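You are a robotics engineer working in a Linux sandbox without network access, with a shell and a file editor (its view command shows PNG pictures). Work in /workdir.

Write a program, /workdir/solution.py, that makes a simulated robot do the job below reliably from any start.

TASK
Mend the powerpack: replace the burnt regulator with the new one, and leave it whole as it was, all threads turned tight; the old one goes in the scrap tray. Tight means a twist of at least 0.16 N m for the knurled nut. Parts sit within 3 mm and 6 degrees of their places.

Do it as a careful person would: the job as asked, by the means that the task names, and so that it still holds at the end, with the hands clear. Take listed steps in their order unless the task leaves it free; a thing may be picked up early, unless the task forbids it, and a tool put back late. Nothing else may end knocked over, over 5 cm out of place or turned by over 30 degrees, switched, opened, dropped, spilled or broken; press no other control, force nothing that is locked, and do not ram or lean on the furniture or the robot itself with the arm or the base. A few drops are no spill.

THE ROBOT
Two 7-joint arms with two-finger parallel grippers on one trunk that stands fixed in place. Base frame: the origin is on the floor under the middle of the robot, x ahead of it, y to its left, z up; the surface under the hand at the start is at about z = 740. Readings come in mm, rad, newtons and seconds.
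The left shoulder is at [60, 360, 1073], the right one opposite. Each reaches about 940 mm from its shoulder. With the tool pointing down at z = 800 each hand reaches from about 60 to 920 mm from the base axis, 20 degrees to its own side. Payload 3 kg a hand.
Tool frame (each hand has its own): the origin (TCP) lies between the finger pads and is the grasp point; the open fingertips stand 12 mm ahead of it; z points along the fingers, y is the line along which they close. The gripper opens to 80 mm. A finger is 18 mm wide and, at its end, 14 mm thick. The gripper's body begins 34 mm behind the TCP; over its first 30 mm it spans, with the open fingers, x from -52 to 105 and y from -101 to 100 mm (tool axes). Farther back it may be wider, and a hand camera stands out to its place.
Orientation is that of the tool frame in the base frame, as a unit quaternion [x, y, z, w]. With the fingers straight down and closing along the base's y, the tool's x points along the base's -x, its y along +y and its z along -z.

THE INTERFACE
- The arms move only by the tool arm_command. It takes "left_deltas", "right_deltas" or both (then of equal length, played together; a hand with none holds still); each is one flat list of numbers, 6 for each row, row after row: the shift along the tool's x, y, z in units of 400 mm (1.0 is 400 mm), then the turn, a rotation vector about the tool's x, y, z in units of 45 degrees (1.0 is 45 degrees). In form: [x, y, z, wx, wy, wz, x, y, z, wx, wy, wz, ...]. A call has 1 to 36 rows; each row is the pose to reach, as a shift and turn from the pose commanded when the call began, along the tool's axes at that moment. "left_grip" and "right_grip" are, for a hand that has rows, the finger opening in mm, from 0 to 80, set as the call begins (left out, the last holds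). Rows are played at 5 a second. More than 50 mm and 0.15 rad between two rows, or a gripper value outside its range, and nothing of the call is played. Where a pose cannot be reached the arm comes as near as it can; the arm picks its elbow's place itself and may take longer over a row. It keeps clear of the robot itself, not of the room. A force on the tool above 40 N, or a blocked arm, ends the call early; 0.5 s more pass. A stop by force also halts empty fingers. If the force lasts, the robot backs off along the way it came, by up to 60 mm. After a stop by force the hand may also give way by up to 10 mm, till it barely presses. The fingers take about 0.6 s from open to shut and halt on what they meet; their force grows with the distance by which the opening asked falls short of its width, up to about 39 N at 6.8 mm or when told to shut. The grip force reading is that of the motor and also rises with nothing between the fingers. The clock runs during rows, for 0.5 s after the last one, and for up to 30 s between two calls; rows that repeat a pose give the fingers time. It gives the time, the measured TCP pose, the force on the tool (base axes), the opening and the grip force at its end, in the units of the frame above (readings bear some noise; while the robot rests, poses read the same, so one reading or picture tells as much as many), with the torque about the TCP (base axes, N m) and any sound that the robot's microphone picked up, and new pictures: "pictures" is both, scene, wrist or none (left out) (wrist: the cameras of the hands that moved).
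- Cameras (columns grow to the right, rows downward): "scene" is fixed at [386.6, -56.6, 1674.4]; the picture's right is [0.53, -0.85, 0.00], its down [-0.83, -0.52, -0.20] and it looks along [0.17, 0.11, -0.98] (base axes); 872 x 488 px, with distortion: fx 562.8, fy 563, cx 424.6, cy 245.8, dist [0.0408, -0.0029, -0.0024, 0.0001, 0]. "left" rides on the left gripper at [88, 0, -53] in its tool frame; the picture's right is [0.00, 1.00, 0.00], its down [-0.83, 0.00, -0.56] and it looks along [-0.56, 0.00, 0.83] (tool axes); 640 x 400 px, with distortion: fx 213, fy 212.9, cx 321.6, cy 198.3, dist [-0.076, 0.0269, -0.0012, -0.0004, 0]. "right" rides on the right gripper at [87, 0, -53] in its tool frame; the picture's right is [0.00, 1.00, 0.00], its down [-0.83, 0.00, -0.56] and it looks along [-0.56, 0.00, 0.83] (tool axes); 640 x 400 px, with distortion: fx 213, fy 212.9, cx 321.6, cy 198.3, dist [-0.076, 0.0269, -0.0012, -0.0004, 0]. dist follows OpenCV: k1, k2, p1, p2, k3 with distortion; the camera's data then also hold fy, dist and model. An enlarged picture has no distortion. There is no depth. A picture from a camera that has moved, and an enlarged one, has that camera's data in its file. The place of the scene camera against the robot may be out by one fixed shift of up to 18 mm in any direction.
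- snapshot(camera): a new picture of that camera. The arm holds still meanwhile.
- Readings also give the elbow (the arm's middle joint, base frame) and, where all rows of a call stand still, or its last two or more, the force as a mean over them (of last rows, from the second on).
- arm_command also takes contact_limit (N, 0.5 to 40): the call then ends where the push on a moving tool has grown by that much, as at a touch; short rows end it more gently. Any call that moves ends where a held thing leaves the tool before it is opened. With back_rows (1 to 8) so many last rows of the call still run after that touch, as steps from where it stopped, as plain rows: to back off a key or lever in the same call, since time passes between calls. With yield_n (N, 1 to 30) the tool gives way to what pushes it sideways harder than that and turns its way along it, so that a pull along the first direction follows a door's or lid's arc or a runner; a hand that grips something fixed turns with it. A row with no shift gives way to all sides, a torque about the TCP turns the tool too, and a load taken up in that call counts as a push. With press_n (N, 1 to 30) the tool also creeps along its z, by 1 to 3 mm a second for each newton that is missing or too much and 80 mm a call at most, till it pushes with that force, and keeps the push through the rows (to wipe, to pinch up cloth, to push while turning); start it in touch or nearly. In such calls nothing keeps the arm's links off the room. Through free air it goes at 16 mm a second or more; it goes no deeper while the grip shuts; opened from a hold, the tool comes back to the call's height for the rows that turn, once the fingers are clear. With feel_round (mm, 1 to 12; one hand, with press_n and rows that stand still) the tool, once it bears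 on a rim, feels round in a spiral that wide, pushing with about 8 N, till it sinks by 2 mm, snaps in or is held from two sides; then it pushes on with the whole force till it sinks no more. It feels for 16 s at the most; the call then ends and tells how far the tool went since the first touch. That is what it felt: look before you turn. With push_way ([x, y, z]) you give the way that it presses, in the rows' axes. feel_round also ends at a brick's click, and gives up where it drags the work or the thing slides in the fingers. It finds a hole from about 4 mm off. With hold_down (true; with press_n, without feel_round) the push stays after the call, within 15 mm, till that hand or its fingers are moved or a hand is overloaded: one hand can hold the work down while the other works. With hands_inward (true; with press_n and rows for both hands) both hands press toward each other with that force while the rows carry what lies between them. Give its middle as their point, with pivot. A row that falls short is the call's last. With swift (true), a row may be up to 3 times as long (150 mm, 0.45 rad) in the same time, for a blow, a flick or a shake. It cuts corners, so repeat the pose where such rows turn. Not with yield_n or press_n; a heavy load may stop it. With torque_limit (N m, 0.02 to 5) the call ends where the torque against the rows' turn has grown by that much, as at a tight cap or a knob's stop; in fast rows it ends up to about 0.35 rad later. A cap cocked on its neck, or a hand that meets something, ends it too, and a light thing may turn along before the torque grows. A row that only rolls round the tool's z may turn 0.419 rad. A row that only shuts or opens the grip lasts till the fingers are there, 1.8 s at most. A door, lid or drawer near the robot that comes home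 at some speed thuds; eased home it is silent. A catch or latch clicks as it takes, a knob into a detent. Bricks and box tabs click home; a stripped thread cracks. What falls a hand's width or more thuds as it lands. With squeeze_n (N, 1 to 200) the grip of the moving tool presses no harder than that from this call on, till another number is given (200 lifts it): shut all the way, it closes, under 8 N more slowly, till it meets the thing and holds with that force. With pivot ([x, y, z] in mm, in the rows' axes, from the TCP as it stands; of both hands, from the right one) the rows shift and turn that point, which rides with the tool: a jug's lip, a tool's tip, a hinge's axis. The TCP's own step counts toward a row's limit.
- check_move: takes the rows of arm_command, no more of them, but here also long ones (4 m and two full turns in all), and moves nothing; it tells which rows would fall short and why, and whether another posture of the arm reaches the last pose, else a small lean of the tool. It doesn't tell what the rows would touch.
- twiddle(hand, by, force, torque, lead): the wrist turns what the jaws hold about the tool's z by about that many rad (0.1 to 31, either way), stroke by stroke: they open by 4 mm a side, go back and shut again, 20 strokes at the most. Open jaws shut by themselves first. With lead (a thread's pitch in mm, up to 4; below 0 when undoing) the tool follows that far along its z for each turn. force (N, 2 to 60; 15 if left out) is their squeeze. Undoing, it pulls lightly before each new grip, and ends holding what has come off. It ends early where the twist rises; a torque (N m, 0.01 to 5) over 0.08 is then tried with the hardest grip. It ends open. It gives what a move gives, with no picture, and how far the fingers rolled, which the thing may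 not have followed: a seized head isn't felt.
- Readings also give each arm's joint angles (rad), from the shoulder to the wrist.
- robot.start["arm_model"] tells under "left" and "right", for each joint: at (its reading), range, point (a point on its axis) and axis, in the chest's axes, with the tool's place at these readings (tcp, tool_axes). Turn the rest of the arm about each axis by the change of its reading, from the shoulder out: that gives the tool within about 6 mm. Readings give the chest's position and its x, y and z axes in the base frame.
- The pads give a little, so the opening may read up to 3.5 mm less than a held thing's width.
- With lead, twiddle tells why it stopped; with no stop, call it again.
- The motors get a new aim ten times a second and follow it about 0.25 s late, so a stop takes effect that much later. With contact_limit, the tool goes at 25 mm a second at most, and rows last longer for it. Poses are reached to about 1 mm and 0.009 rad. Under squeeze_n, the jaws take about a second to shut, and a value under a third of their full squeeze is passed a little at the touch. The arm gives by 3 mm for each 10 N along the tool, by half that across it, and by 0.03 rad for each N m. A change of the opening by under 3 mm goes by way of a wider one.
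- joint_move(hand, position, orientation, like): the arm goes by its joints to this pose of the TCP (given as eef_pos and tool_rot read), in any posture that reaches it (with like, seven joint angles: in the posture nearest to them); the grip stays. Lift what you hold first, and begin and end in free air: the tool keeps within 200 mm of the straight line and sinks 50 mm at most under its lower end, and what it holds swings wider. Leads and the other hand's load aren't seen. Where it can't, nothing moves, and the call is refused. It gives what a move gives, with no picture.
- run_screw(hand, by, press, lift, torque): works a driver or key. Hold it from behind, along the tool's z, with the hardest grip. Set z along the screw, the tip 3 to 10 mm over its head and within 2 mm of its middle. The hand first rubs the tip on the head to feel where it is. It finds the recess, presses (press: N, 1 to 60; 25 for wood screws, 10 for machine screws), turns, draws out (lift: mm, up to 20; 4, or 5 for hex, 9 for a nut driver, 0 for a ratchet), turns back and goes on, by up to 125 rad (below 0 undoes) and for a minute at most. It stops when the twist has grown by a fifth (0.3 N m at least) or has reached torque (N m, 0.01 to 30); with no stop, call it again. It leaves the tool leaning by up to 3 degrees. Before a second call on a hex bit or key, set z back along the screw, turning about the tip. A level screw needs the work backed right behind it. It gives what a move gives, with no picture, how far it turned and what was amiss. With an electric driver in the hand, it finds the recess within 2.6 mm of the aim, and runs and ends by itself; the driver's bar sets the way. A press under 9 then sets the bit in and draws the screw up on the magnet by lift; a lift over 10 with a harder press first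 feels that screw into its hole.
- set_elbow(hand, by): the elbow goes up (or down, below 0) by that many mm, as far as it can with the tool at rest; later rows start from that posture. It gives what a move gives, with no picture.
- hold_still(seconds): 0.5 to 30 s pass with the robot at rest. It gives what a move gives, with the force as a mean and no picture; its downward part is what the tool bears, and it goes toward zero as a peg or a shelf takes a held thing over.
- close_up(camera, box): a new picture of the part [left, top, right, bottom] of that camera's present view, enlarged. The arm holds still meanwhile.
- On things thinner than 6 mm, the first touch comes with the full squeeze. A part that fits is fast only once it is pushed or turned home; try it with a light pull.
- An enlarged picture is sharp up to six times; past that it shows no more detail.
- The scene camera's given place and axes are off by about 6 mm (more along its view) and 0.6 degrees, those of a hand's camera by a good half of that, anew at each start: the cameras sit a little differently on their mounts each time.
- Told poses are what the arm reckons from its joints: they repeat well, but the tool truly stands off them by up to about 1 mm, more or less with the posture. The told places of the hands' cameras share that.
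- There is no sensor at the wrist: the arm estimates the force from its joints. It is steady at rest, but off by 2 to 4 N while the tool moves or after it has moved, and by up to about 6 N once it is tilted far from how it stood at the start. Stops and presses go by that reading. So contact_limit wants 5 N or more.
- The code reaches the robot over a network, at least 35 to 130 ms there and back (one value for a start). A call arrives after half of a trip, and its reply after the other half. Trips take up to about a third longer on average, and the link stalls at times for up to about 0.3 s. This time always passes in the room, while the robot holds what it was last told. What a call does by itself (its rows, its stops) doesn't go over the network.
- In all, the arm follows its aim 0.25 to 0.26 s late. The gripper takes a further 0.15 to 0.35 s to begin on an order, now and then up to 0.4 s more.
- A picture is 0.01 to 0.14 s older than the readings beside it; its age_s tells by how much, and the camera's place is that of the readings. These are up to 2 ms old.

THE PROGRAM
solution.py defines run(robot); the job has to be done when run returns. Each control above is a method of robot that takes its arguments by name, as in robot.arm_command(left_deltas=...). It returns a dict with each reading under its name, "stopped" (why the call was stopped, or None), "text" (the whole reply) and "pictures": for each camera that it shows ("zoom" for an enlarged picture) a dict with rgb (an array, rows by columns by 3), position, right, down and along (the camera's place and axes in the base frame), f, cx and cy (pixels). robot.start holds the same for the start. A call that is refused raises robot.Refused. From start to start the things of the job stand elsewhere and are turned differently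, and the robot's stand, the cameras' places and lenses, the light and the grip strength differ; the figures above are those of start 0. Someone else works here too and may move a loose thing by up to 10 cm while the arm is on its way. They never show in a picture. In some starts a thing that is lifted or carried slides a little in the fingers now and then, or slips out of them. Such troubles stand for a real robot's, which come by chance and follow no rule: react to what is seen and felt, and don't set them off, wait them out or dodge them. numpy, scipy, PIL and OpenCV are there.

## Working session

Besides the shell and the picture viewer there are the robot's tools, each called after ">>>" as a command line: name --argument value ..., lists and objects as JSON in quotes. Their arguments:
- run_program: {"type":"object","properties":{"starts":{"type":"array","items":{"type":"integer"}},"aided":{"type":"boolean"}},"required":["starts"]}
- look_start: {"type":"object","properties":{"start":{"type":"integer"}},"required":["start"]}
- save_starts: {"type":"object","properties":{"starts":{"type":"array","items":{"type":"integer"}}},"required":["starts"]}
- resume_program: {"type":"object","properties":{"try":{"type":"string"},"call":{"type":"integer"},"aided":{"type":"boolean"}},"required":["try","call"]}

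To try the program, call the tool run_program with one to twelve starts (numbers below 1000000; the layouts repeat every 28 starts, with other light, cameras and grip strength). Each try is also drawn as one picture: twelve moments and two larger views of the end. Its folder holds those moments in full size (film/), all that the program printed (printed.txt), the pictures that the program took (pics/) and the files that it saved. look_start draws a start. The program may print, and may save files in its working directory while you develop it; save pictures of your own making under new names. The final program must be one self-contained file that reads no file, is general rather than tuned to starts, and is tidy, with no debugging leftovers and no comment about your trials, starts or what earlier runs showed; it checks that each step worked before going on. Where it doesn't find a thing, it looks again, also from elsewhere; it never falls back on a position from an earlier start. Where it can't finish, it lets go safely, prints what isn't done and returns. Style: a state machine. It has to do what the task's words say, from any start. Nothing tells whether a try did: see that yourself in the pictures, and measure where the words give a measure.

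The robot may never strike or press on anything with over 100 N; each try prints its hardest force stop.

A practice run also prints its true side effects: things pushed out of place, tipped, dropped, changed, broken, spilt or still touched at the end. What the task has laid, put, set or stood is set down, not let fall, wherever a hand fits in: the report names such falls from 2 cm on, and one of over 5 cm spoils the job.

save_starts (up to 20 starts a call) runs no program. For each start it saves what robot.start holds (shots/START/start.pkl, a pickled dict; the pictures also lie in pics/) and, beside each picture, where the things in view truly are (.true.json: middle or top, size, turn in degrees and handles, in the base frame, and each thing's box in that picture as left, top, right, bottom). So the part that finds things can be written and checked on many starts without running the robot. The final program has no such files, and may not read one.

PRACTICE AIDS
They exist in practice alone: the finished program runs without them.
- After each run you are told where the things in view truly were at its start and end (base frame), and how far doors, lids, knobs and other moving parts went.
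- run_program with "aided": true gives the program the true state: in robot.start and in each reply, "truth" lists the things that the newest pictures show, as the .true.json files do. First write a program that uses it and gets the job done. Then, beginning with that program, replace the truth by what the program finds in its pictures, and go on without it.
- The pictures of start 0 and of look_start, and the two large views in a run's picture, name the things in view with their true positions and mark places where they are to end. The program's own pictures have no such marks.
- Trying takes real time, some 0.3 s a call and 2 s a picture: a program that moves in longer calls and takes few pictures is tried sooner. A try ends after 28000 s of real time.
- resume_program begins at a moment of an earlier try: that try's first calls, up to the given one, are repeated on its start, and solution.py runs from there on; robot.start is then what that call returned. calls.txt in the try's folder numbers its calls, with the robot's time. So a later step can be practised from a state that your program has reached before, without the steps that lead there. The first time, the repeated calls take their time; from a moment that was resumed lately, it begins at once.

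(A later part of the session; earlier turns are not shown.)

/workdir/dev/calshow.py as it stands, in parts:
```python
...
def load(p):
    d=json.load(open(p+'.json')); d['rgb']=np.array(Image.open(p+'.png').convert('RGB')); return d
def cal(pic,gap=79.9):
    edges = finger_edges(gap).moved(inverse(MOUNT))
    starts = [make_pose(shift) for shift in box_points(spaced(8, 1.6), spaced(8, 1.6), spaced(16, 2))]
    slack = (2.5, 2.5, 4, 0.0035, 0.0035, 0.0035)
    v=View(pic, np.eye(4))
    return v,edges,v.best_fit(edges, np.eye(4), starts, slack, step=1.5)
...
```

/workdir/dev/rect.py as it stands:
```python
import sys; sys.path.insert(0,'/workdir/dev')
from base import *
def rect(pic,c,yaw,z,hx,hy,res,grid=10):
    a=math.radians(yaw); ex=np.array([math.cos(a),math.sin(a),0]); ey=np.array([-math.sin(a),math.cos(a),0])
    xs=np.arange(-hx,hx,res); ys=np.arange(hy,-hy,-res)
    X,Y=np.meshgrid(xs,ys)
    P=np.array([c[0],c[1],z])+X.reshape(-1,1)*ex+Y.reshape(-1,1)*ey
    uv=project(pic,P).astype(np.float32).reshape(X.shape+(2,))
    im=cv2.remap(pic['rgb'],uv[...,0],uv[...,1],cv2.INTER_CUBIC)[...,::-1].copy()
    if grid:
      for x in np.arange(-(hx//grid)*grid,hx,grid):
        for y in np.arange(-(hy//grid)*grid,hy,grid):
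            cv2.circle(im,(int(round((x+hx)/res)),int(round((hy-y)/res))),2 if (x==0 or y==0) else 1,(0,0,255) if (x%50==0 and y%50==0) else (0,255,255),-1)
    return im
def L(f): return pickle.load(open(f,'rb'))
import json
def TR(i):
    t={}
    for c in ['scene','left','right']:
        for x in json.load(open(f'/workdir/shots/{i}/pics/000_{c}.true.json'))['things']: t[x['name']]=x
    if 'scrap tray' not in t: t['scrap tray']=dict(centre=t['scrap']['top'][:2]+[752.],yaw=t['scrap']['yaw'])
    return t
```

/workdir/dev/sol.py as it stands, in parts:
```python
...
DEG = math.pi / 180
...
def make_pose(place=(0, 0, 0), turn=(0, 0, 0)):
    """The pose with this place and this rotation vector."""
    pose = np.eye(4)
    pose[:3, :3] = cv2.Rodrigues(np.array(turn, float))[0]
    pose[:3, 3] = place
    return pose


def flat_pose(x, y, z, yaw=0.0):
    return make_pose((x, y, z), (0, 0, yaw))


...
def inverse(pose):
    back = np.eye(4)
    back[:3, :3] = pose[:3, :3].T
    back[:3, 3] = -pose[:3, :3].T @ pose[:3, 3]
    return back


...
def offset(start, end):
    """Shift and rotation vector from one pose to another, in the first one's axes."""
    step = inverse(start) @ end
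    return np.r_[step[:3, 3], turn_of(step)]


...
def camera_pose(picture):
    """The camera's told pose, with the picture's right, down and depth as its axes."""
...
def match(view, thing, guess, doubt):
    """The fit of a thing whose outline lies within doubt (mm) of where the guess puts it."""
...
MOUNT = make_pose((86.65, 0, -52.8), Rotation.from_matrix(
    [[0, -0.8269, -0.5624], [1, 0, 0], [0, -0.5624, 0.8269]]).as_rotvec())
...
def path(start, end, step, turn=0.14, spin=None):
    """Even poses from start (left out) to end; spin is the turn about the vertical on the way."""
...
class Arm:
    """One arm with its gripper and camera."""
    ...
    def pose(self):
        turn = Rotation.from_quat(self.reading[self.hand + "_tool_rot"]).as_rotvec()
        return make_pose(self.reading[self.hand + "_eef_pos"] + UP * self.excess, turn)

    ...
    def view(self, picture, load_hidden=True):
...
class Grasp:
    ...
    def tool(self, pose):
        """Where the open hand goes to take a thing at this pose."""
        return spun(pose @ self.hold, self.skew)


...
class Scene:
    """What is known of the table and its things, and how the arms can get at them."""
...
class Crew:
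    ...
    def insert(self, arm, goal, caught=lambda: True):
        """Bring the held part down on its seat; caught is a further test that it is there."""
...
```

View /tmp/cal.png

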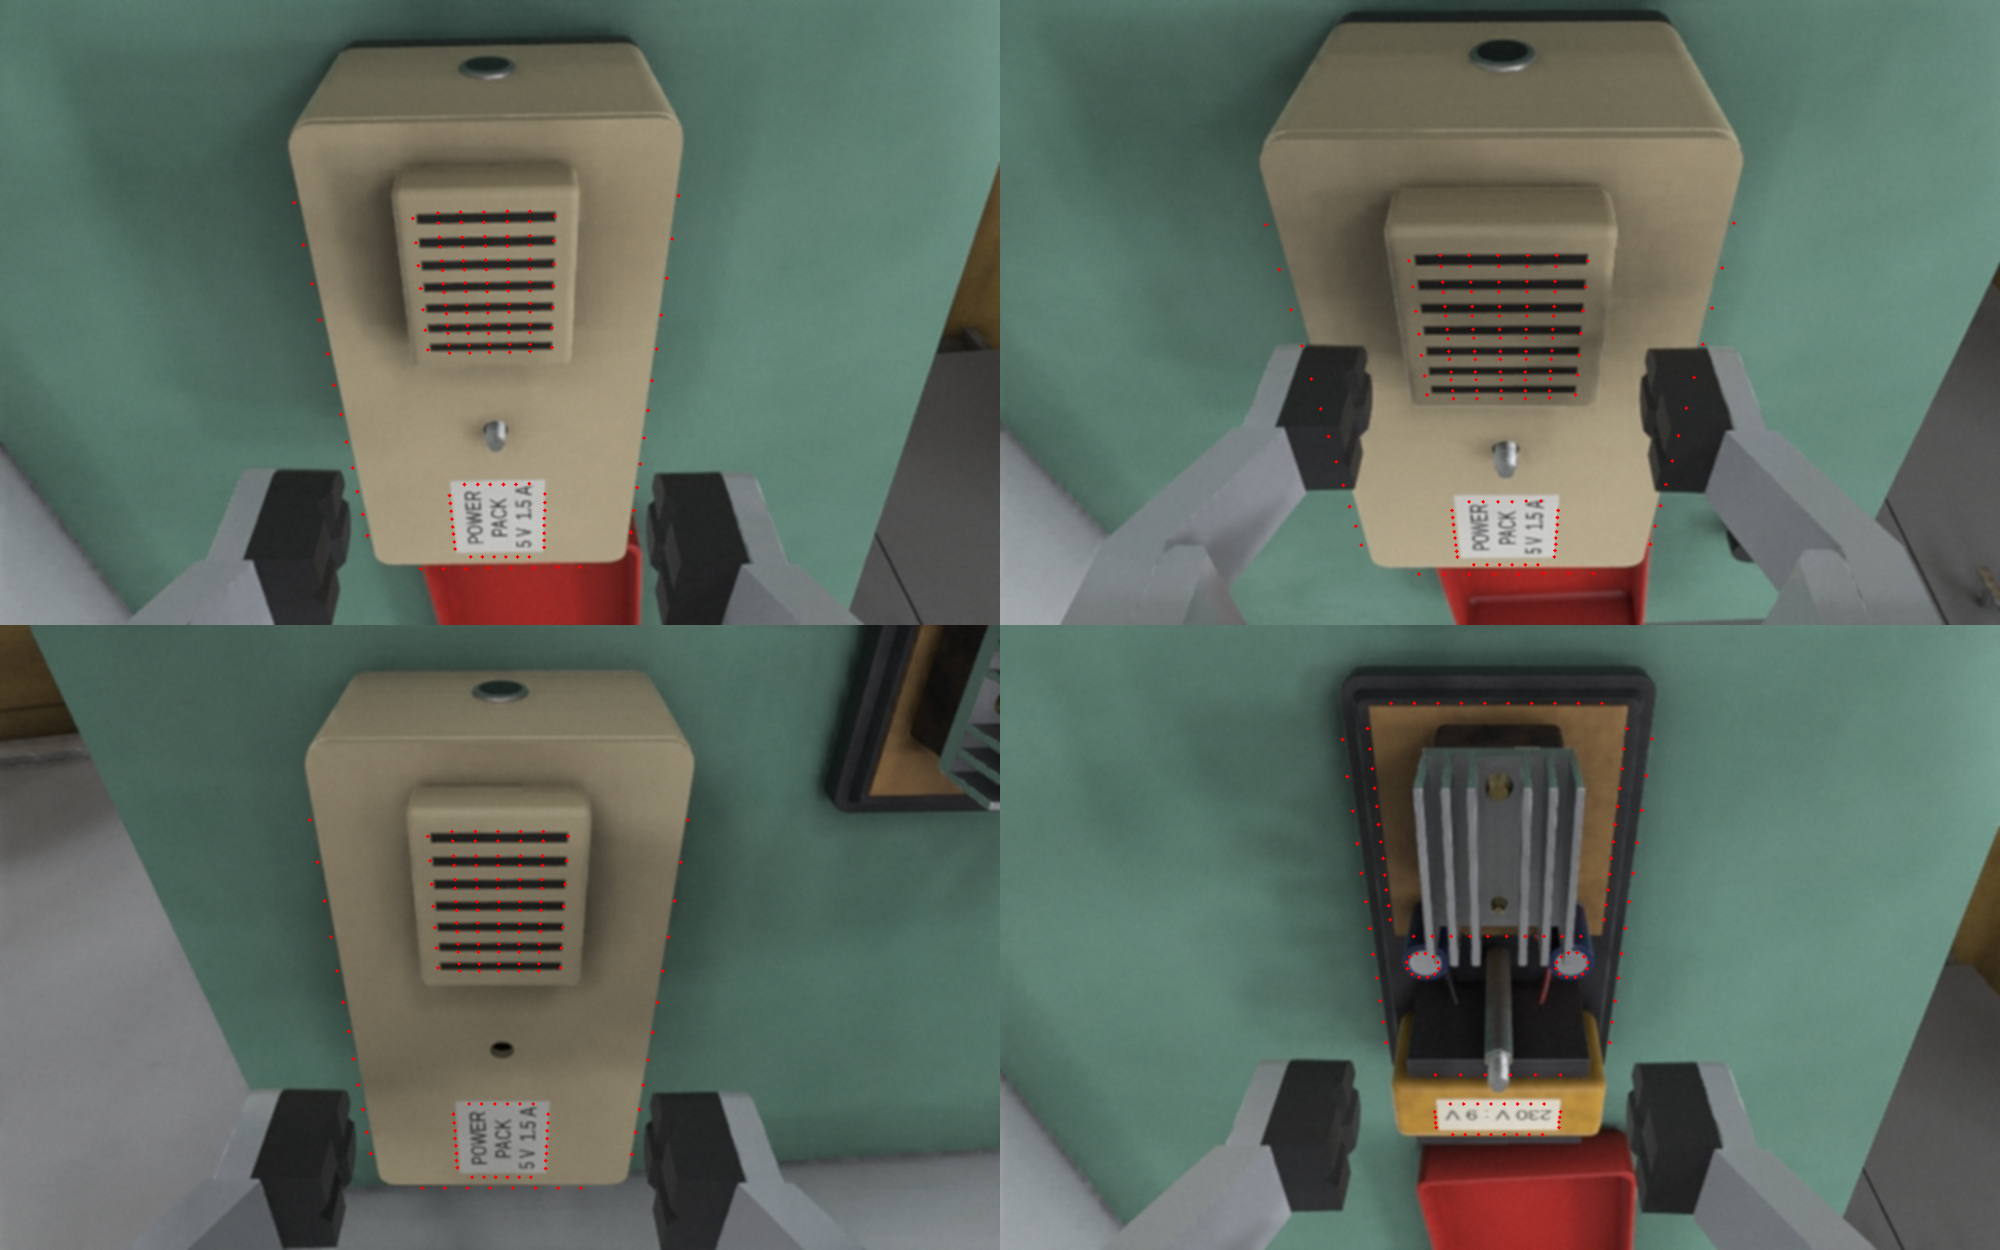

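```bash
cd /workdir; cat > /tmp/t3.py <<'EOF'
import sys,glob,json; sys.path.insert(0,'/workdir/dev')
from rect import L
import sol
from sol import *
from calshow import load,cal
from PIL import Image
class R: pass
r=R(); r.start=L('/workdir/shots/1/start.pkl'); arm=Arm(r,'left'); sc=Scene([arm])
run='/workdir/runs/034_start226/'
d=L(run+'gl_129.pkl'); arm.mount=d['mount']
arm.reading=dict(r.start)
for n,gap in (('001',79.9),('135',49.3),('137',49.3),('143',39.7),('145',39.7),('148',39.7),('153',48.7)):
    pic=load(run+'pics/%s_zoom'%n); v,e,f=cal(pic,gap); print(n,'%.2f/%d'%(f.share,f.shown),np.round(offset(MOUNT,MOUNT@inverse(f.pose))*[1,1,1,57.3,57.3,57.3],2))
arm.reading['left_finger_gap']=39.7
for n,g in (('143',flat_pose(716,-19,836,-140*DEG)),('145',flat_pose(632,-201,834,129*DEG)),('148',flat_pose(632,-201,745,129*DEG))):
    pic=load(run+'pics/%s_zoom'%n); v=arm.view(pic); print(n,'tool',np.round(v.tool[:3,3],1))
    sol.LARGE=(5,5,5,.08,.08,.1); ft=match(v,sc.cover,g,6); print('%.2f/%d'%(ft.share,ft.shown),np.round(ft.pose[:3,3],1),np.round((inverse(v.tool)@ft.pose)[:3,3],1))
EOF
python3 /tmp/t3.py; python3 dev/calshow.py runs/034_start226/pics/001_zoom runs/034_start226/pics/002_zoom
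```

```text
001 1.00/50 [ 0.95 -0.16 -8.86 -0.02 -0.1  -0.31]
135 1.00/38 [ 0.93 -0.26 -8.85 -0.02 -0.13 -0.36]
137 0.96/50 [ 0.97 -0.19 -8.87 -0.04 -0.12 -0.25]
143 0.80/50 [ 0.98 -0.25 -9.16 -0.01 -0.1  -0.23]
145 0.94/50 [ 1.06 -0.41 -9.19 -0.06 -0.14 -0.24]
148 0.90/50 [ 1.05 -0.4  -9.18 -0.05 -0.13 -0.26]
153 1.00/39 [ 0.94 -0.32 -9.09 -0.02 -0.12 -0.37]
143 tool [683.2 -46.  898. ]
0.97/92 [717.7 -16.8 833. ] [-45.2   0.   65.1]
145 tool [ 604.7 -166.7  896.6]
0.95/92 [ 632.9 -202.   831.5] [-45.2  -0.1  65.1]
148 tool [ 605.  -166.7  807.5]
0.98/92 [ 633.4 -202.   742.4] [-45.3   0.1  65.1]
runs/034_start226/pics/001_zoom 1.0 [ 0.95 -0.16 -8.86 -0.02 -0.1  -0.31] 376.3 322.5 33.3
runs/034_start226/pics/002_zoom 0.98 [-1.18  1.72  1.36 -0.   -0.2  -0.36] 376.3 322.5 33.3
```

View /tmp/cal.png

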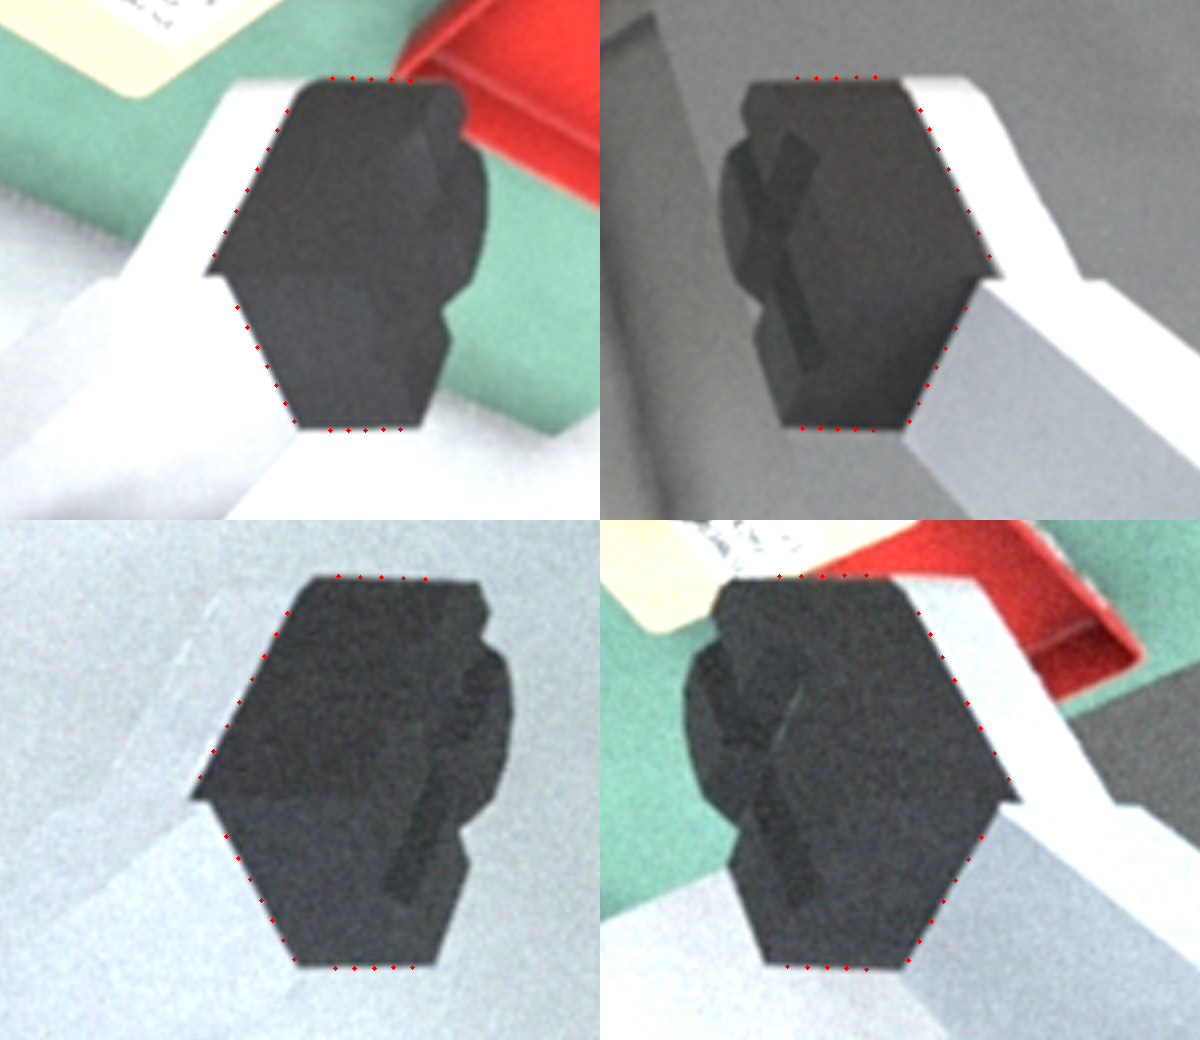

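```bash
cd /workdir && cp dev/final_043.py solution.py && wc -l solution.py && ls dev && diff -r dev/src dev/src_043
```

```text
2022 solution.py
audit.py
ba.py
ba1.pkl
ba2.py
ba3.py
base.py
base_test.py
build.py
cal1.py
calshow.py
chain.py
col.py
colstat.py
drops.py
ex_test.py
final_043.py
hemmed.py
hold_test.py
holds.py
hook.py
joints.py
kin_test.py
ld_test.py
lean.py
m1.py
m2.py
mont.py
mounts.pkl
nutlog.py
plan_all.py
plan_test.py
pull_stat.py
rec_test.py
rect.py
show.py
showhand.py
showld.py
sol.py
src
src_021
src_033
src_035
src_035pre
src_037
src_041
src_043
stuck.py
stuck2.py
stuck3.py
sub.py
sum.py
t.py
t2.py
tab.py
tight_stat.py
tips.py
torque.py
zstat.py
zstat2.py
diff -r dev/src/35_find.py dev/src_043/35_find.py
7,8c7
< LARGE = (5, 5, 1, 0.003, 0.003, 0.1)        # for such a thing whose size tells its distance
< ASKEW = (5, 5, 5, 0.08, 0.08, 0.1)          # for one that need not stand level
---
> ASKEW = (5, 5, 5, 0.08, 0.08, 0.1)          # for one that need not
95c94
<     slack = ASKEW if thing.fallen else LARGE if thing.size[0] > 150 else STANDING
---
>     slack = ASKEW if thing.fallen else STANDING
diff -r dev/src/40_arm.py dev/src_043/40_arm.py
12d11
< MOST_EXCESS = 3.5           # how far the told height of a tool may be out
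74d72
<         self.excess = 0.0           # how far the tool truly stands over its told height
89c87
<         return make_pose(self.reading[self.hand + "_eef_pos"] + UP * self.excess, turn)
---
>         return make_pose(self.reading[self.hand + "_eef_pos"], turn)
224,228d221
<     def learn_height(self, seen, true):
<         """Correct the tool's reckoned height by a thing that was seen at another height than its true one."""
<         by = np.clip(self.excess + true - seen, -MOST_EXCESS, MOST_EXCESS) - self.excess
<         self.excess, self.aim = self.excess + by, shifted(self.aim, UP * by)
< 
230c223
<         tool = shifted(camera_pose(picture) @ self.told, UP * self.excess)
---
>         tool = camera_pose(picture) @ self.told
diff -r dev/src/50_plan.py dev/src_043/50_plan.py
71c71
<         raised = PITCH * np.clip(self.undone, 0, THREAD_TURNS) if thing is self.nut else 0
---
>         raised = PITCH * max(self.undone, 0) if thing is self.nut else 0
diff -r dev/src/60_crew.py dev/src_043/60_crew.py
164,167d163
<         if thing is self.scene.anchor():
<             height = TABLE_Z + (thing.seat[2] if thing.seat else 0)
<             arm.learn_height(fit.pose[2, 3], height)
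<             fit.pose = at_height(fit.pose, height)
diff -r dev/src/70_job.py dev/src_043/70_job.py
8d7
< NEARLY_OFF = 4.5        # turns undone, from which on the nut is tried with a pull
63,64d61
<         # One that has only slipped on to its stud comes off without a turn.
<         angle = 0 if scene.undone > NEARLY_OFF else sweep
66,67c63,64
<             self.stroke(arm, -angle, HARDEST if scene.undone < 0.3 else FIRM, 0.4)
<             if scene.undone > NEARLY_OFF and self.nut_is_free(arm):
---
>             self.stroke(arm, -sweep, HARDEST if scene.undone < 0.3 else FIRM, 0.4)
>             if scene.undone > THREAD_TURNS - 1.5 and self.nut_is_free(arm):
71,72c68
<             self.swing_back(arm, angle)
<             angle = sweep
---
>             self.swing_back(arm, sweep)
217,224c213,219
<         """Pull lightly at the gripped nut, and once more if it gives; a free one stays raised."""
<         down, before = arm.aim, arm.pose[2, 3]
<         for least in (0.35, 1.8):
<             arm.rise(2.2, free=False)
<             if arm.pose[2, 3] - before < least:
<                 arm.move(down, free=False)
<                 return False
<         return True
---
>         """Pull lightly at the gripped nut; a free one stays raised."""
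>         before = arm.pose[2, 3]
>         arm.rise(2.2, free=False)
>         if arm.pose[2, 3] - before > 1.3:
>             return True
>         arm.rise(-2.2, free=False)
>         return False
```

```bash
cd /workdir && cat dev/src/40_arm.py
```

```text
# ---------------------------------------------------------------- the arms

ROW_UNITS = np.array([400.0] * 3 + [math.pi / 4] * 3)
MOUNT = make_pose((86.65, 0, -52.8), Rotation.from_matrix(
    [[0, -0.8269, -0.5624], [1, 0, 0], [0, -0.5624, 0.8269]]).as_rotvec())
WRIST_BACK, WRIST_ASIDE = 207.0, 88.0
UPPER_ARM, FOREARM, FOREARM_KINK = 326.6, 392.8, 12 * DEG
WRIST_NEAR, WRIST_EASY, WRIST_LIMIT = 260.0, 670.0, 706.0
MOST_ACROSS = 51 * DEG      # how far an arm reaches across the trunk
MOST_EXCESS = 3.5           # how far the told height of a tool may be out
ELBOW_UP = [0, 0, 0, 2.4, 0, 1, 0]


def finger_edges(gap):
    """The edges of the dark finger pads, in the tool's frame."""
    edges = []
    for side in (-1, 1):
        def at(x, y, z):
            return x, side * (gap / 2 + y), z
        edges += [line(at(8.75, 2, 9.68), at(8.75, 7.5, 9.83), (0, 0, 1), DARKER, 5),
                  line(at(8.75, 9.46, 7), at(8.75, 9.46, -4), (0, side, 0), DARKER, 8),
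                  line(at(6, 8.05, -5.78), at(-7, 8.05, -5.78), (0, side, 0), DARKER, 7),
                  line(at(-8.75, 1.5, -5.32), at(-8.75, 6.2, -5.44), (-1, 0, 0), DARKER, 5)]
    return joined(edges)


def hand_bodies(gap):
    """The convex parts of the hand that its own camera sees."""
    bodies = [box_points((-35, 35), (-101, 101), (-34, -45))]
    for side in (-1, 1):
        pad = box_points((-10, 10), side * (gap / 2 + np.array([-0.5, 15.5])), (-7, 11.5))
        root = box_points((-13, 13), side * (gap / 2 + np.array([8, 32])), [-36])
        bodies += [pad, np.vstack([pad[np.abs(pad[:, 1]) > gap / 2 + 5], root])]
    return bodies


@lru_cache
def hand_points(gap, side):
    """Points all over the outside of the left (1) or right (-1) hand and its wrist, in the tool's frame."""
    points = [box_points((-30, -15, 0, 15, 30), spaced(84, 12), [-34]),
              box_points((-30, 30), spaced(84, 21), (-60, -95)),
              box_points((-15, 0, 15), (-101, -92, 92, 101), (-34, -75)),
              box_points(np.linspace(45, 105, 6), spaced(21, 12), [-41]), box_points([105], (-21, 21), [-75]),
              box_points((-52, -41), (-20, 0, 20), [-45]), box_points([-52], (-20, 0, 20), (-70, -95)),
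              carry(flat_pose(0, 0, 0, side * 135 * DEG), box_points((66, 88), (-22, 0, 22), (-105, -165)))]
    points += [[radius * heading(k * 30 * DEG) + UP * z for k in range(12)]
               for radius, z in ((55, -120), (65, -207), (55, -260))]
    for outward, z in ((0, 12), (5, 12), (10, 12), (14.5, 12), (16.5, -6), (22, -20), (27, -34)):
        points.append(box_points(spaced(9, 6), (-gap / 2 - outward, gap / 2 + outward), [z]))
    return np.vstack(points)


def path(start, end, step, turn=0.14, spin=None):
    """Even poses from start (left out) to end; spin is the turn about the vertical on the way."""
    spin = wrap(yaw_of(end) - yaw_of(start)) if spin is None else spin
    shift, lean = end[:3, 3] - start[:3, 3], offset(start, spun(end, -spin))[3:]
    count = max(1, math.ceil(np.linalg.norm(shift) / step),
                math.ceil((abs(spin) + np.linalg.norm(lean)) / turn))
    return [shifted(spun(start @ make_pose(turn=lean * part), spin * part), shift * part)
            for part in np.arange(1, count + 1) / count]


class Arm:
    """One arm with its gripper and camera."""

    def __init__(self, robot, hand):
        self.robot, self.hand, self.reading = robot, hand, robot.start
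        model = robot.start["arm_model"][hand]
        self.shoulder = np.add(robot.start["chest position"], model["point"][0])
        self.side = np.sign(self.shoulder[1])
        self.rolls = np.sort(np.multiply(model["range"][6], np.sign(model["axis"][6][2])))
        self.excess = 0.0           # how far the tool truly stands over its told height
        self.aim = self.pose        # where the tool settles under the present command
        self.settled = 1            # free moves that this estimate rests on
        self.mount = MOUNT          # how the camera truly sits on the tool
        self.told = inverse(MOUNT)  # the tool's pose in the frame that the pictures are told in
        self.told[:3, 3] = carry(inverse(camera_pose(robot.start["pictures"][hand])), self.pose[:3, 3])
        self.load = None            # the thing in the fingers
        self.held = None            # its pose in the tool's frame
        self.width = None           # the opening that it gave
        self.shut = False
        self.parked = False

    @property
    def pose(self):
        turn = Rotation.from_quat(self.reading[self.hand + "_tool_rot"]).as_rotvec()
        return make_pose(self.reading[self.hand + "_eef_pos"] + UP * self.excess, turn)

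    @property
    def gap(self):
        return self.reading[self.hand + "_finger_gap"]

    @property
    def elbow(self):
        return self.reading[self.hand + "_elbow"]

    @property
    def twisted(self):
        """Whether many moves have wound up the upper arm or the forearm about its own axis."""
        joints = self.reading[self.hand + "_joint angles"]
        return abs(joints[2]) > 0.9 or abs(joints[4]) > 1.8

    def holds(self):
        """Whether the load is still between the fingers."""
        return abs(self.gap - self.width) < 3

    # ------------------------------------------------------------ reach

    def posture(self, tools):
        """For one tool pose or many: the wrist's distance from the shoulder, and its roll."""
        x, y, z = np.einsum("...ij,...i->j...", tools[..., :3, :3], self.shoulder - tools[..., :3, 3])
        middle = self.rolls.mean()
        return np.hypot(np.hypot(x, y) - WRIST_ASIDE, z + WRIST_BACK), middle + wrap(np.arctan2(y, x) - middle)

    def bend(self, tools):
        """How far the hand is bent down from the line of the forearm, with the elbow up."""
        x, y, z = np.moveaxis(tools[..., :3, 3] - self.shoulder, -1, 0)
        out = np.hypot(x, y)
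        slope = np.arctan2(-tools[..., 2, 2], (tools[..., 0, 2] * x + tools[..., 1, 2] * y) / out)
        ahead = out - WRIST_BACK * np.cos(slope) - WRIST_ASIDE * np.sin(slope)
        below = -z - WRIST_BACK * np.sin(slope) + WRIST_ASIDE * np.cos(slope)
        reach = np.hypot(ahead, below)
        inner = np.arccos(np.clip((reach ** 2 + FOREARM ** 2 - UPPER_ARM ** 2) / (2 * reach * FOREARM), -1, 1))
        return slope - np.arctan2(below, ahead) - inner - FOREARM_KINK

    def strain(self, tools):
        """A cost that grows towards the limits of the arm, and is infinite beyond them."""
        reach, roll = self.posture(tools)
        spare = np.minimum(roll - self.rolls[0], self.rolls[1] - roll)
        cost = (((reach - np.clip(reach, WRIST_NEAR, WRIST_EASY)) / 10) ** 2
                + (np.maximum(0.2 - self.bend(tools), 0) / 0.1) ** 2
                + 0.4 * np.abs(roll) + 8 * np.maximum(0.7 - spare, 0))
        x, y, _ = np.moveaxis(tools[..., :3, 3] - self.shoulder, -1, 0)
        across = np.arctan2(-self.side * y, x)
        return np.where((reach < WRIST_LIMIT) & (spare > 0.25) & (across < MOST_ACROSS), cost, np.inf)

    def drawn_in(self, tool, reach):
        """The tool pose, moved towards the shoulder as far as the wrist lies beyond that reach."""
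        x, y, _ = self.shoulder - tool[:3, 3]
        return shifted(tool, heading(math.atan2(y, x)) * max(self.posture(tool)[0] - reach, 0))

    def spin_between(self, start, end):
        """The turn about the vertical from one tool pose to another that the wrist can make."""
        roll = self.posture(end)[1] - self.posture(start)[1]
        return roll + wrap(yaw_of(end) - yaw_of(start) - roll)

    def hull(self, tool, gap):
        """Points all over the hand at that pose and opening."""
        return carry(tool, hand_points(round(gap), self.side))

    def bulk(self, tool):
        """Points all over the hand and what it holds now, at that pose."""
        points = self.hull(tool, self.gap)
        return np.vstack([points, carry(tool @ self.held, self.load.corners())]) if self.load else points

    # ------------------------------------------------------------ moves

    def play(self, poses, grip=None, free=True, **options):
        """Pass through these poses; False if the arm stopped short. Free: nothing is touched."""
        if grip is not None:
            options[self.hand + "_grip"], self.shut = float(grip), grip == 0
        while poses:
            rows = np.array([offset(self.aim, pose) for pose in poses[:36]])
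            count = 1 + np.argmax(np.append(np.linalg.norm(rows[:-1, 3:], axis=1) > 2.7, True))
            options[self.hand + "_deltas"] = (rows[:count] / ROW_UNITS).ravel().tolist()
            self.reading = self.robot.arm_command(**options)
            options.pop(self.hand + "_grip", None)
            self.aim, poses = poses[count - 1], poses[count:]
            miss = offset(self.aim, self.pose)
            short = np.linalg.norm(miss[:3]) > 8 or np.linalg.norm(miss[3:]) > 0.1
            if self.reading["stopped"] or short or "press_n" in options:
                self.aim, self.settled = self.pose, 0
                return not self.reading["stopped"] and (not short or "press_n" in options)
            if free:
                self.settled = min(self.settled + 1, 4)
                self.aim = self.aim @ make_pose(miss[:3] / self.settled, miss[3:] / self.settled)
        return True

    def move(self, goal, step=40.0, **options):
        return self.play(path(self.aim, goal, step), **options)

    def rise(self, by, step=15.0, **options):
        return self.move(shifted(self.aim, UP * by), step, **options)

    def set_fingers(self, gap, **options):
        self.play([self.aim], grip=gap, free=False, **options)

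    def roll(self, angle, turn=0.4, **options):
        """Turn the tool about its own z; a positive angle tightens."""
        count = math.ceil(abs(angle) / turn)
        return self.play([self.aim @ flat_pose(0, 0, 0, angle * (k + 1) / count) for k in range(count)],
                         **options)

    def untwist(self):
        """Take a plain posture with the elbow up, nearer the shoulder if need be; the tool swings about."""
        for nearer in (0, 80, 160, 240):
            place = self.drawn_in(self.pose, self.posture(self.pose)[0] - nearer)[:3, 3]
            with suppress(self.robot.Refused):
                self.reading = self.robot.joint_move(hand=self.hand, position=place.tolist(), like=ELBOW_UP,
                                                     orientation=self.reading[self.hand + "_tool_rot"])
                self.aim, self.settled = self.pose, 1
                return

    def raise_elbow(self):
        with suppress(self.robot.Refused):
            self.reading = self.robot.set_elbow(hand=self.hand, by=100)
            self.aim, self.settled = self.pose, 1

    # ------------------------------------------------------------ the camera

    def calibrate(self):
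        """Learn from an enlarged picture of the fingers how the camera truly sits on the hand."""
        picture = self.robot.close_up(camera=self.hand, box=[150, 180, 490, 392])["pictures"]["zoom"]
        edges = finger_edges(self.gap).moved(inverse(MOUNT))
        starts = [make_pose(shift) for shift in box_points(spaced(8, 1.6), spaced(8, 1.6), spaced(16, 2))]
        slack = (2.5, 2.5, 4, 0.0035, 0.0035, 0.0035)
        fit = View(picture, np.eye(4)).best_fit(edges, np.eye(4), starts, slack, step=1.5)
        if fit.share > 0.6:
            self.mount = MOUNT @ inverse(fit.pose)
        return fit.share > 0.6

    def learn_height(self, seen, true):
        """Correct the tool's reckoned height by a thing that was seen at another height than its true one."""
        by = np.clip(self.excess + true - seen, -MOST_EXCESS, MOST_EXCESS) - self.excess
        self.excess, self.aim = self.excess + by, shifted(self.aim, UP * by)

    def view(self, picture, load_hidden=True):
        tool = shifted(camera_pose(picture) @ self.told, UP * self.excess)
        view = View(picture, tool @ self.mount, tool)
        for body in hand_bodies(self.gap):
            view.hide(carry(tool, body))
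        if self.load and load_hidden:
            view.hide(carry(tool @ self.held, self.load.corners(1.5)))
        return view

    def snapshot(self):
        return self.view(self.robot.snapshot(camera=self.hand)["pictures"][self.hand])

    def zoom(self, points):
        """An enlarged picture of these points, or None where they lie outside the camera's field."""
        lens = Lens(self.robot.start["pictures"][self.hand])
        pixels = lens.pixels(carry(inverse(self.pose @ self.mount), points))
        pixels = pixels[pixels[:, 0] > -1e3]
        if not len(pixels):
            return None
        low, high = np.clip(pixels.min(0), 0, lens.size), np.clip(pixels.max(0), 0, lens.size)
        if np.min(high - low) < 8:
            return None
        half = np.max(np.append((high - low) / lens.size, 1 / 6)) * lens.size / 2
        middle = np.clip((low + high) / 2, half, lens.size - half)
        box = np.r_[middle - half, middle + half].round().astype(int).tolist()
        return self.robot.close_up(camera=self.hand, box=box)["pictures"]["zoom"]
```

```bash
cd /workdir && ls shots | head -50 | tr '\n' ' '; cat > /tmp/told.py <<'E'
import pickle,sys,glob
sys.path.insert(0,'/workdir/dev')
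import numpy as np
from sol import *
for d in sorted(glob.glob('shots/*'))[:12]:
    s=pickle.load(open(d+'/start.pkl','rb'))
    out=[]
    for h in('left','right'):
        turn=Rotation.from_quat(s[h+'_tool_rot']).as_rotvec()
        P=make_pose(s[h+'_eef_pos'],turn)
        M=inverse(P)@camera_pose(s['pictures'][h])
        out.append(np.r_[M[:3,3].round(2), (offset(MOUNT,M)[3:]/DEG).round(2)])
    print(d,*out)
E
python3 /tmp/told.py
```

```text
0 1 10 11 12 13 138 14 15 16 17 18 19 199 2 20 21 22 226 23 233 24 25 26 27 3 4 5 6 7 8 9 900 901 902 903 904 905 906 907 908 909 910 911 912 913 914 915 916 917 shots/0 [ 8.81e+01  8.00e-02 -5.16e+01 -7.00e-02  1.00e-02  4.00e-02] [ 8.660e+01  7.400e-01 -5.303e+01 -1.100e-01  1.000e-02  4.000e-02]
shots/1 [ 8.67e+01 -1.00e-01 -5.25e+01 -2.00e-02  1.00e-02  7.00e-02] [ 8.62e+01 -1.30e-01 -5.28e+01  5.00e-02 -7.00e-02  4.00e-02]
shots/10 [ 8.66e+01  0.00e+00 -5.31e+01  5.00e-02  1.00e-02  7.00e-02] [ 8.62e+01  1.00e-01 -5.30e+01  8.00e-02  1.00e-02  1.00e-01]
shots/11 [ 8.65e+01  1.30e-01 -5.23e+01  2.00e-02  2.00e-02  1.00e-02] [ 8.71e+01 -3.00e-01 -5.28e+01 -2.00e-02 -0.00e+00  5.00e-02]
shots/12 [ 8.671e+01  1.700e-01 -5.273e+01  1.000e-02  3.000e-02  6.000e-02] [ 8.641e+01  1.000e-01 -5.293e+01  1.000e-02  7.000e-02  2.000e-02]
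shots/13 [ 8.68e+01 -3.00e-02 -5.22e+01  5.00e-02  1.00e-01  1.40e-01] [ 8.65e+01  4.70e-01 -5.29e+01  3.00e-02  9.00e-02  1.10e-01]
shots/138 [ 8.65e+01 -6.00e-02 -5.28e+01  1.00e-02  5.00e-02  2.00e-02] [ 8.64e+01  3.00e-01 -5.33e+01 -2.00e-02  3.00e-02 -5.00e-02]
shots/14 [ 8.66e+01  0.00e+00 -5.27e+01  8.00e-02 -9.00e-02  1.30e-01] [ 8.63e+01 -1.00e-01 -5.31e+01  3.00e-02 -9.00e-02  1.20e-01]
shots/15 [ 8.66e+01  4.00e-01 -5.26e+01 -3.00e-02  1.00e-02  1.00e-02] [ 8.68e+01  3.00e-01 -5.30e+01  1.00e-02  2.00e-02 -1.00e-02]
shots/16 [ 8.689e+01 -1.800e-01 -5.277e+01  1.000e-02  9.000e-02 -6.000e-02] [ 8.67e+01  7.00e-02 -5.28e+01 -3.00e-02  1.00e-02 -1.00e-01]
shots/17 [ 8.63e+01 -3.00e-02 -5.30e+01  6.00e-02 -2.00e-02  4.00e-02] [ 8.66e+01  3.00e-01 -5.31e+01 -2.00e-02  3.00e-02 -4.00e-02]
shots/18 [ 8.67e+01 -1.00e-01 -5.24e+01  3.00e-02 -4.00e-02 -1.20e-01] [ 8.69e+01  4.00e-01 -5.31e+01  1.00e-02 -3.00e-02 -1.10e-01]
```

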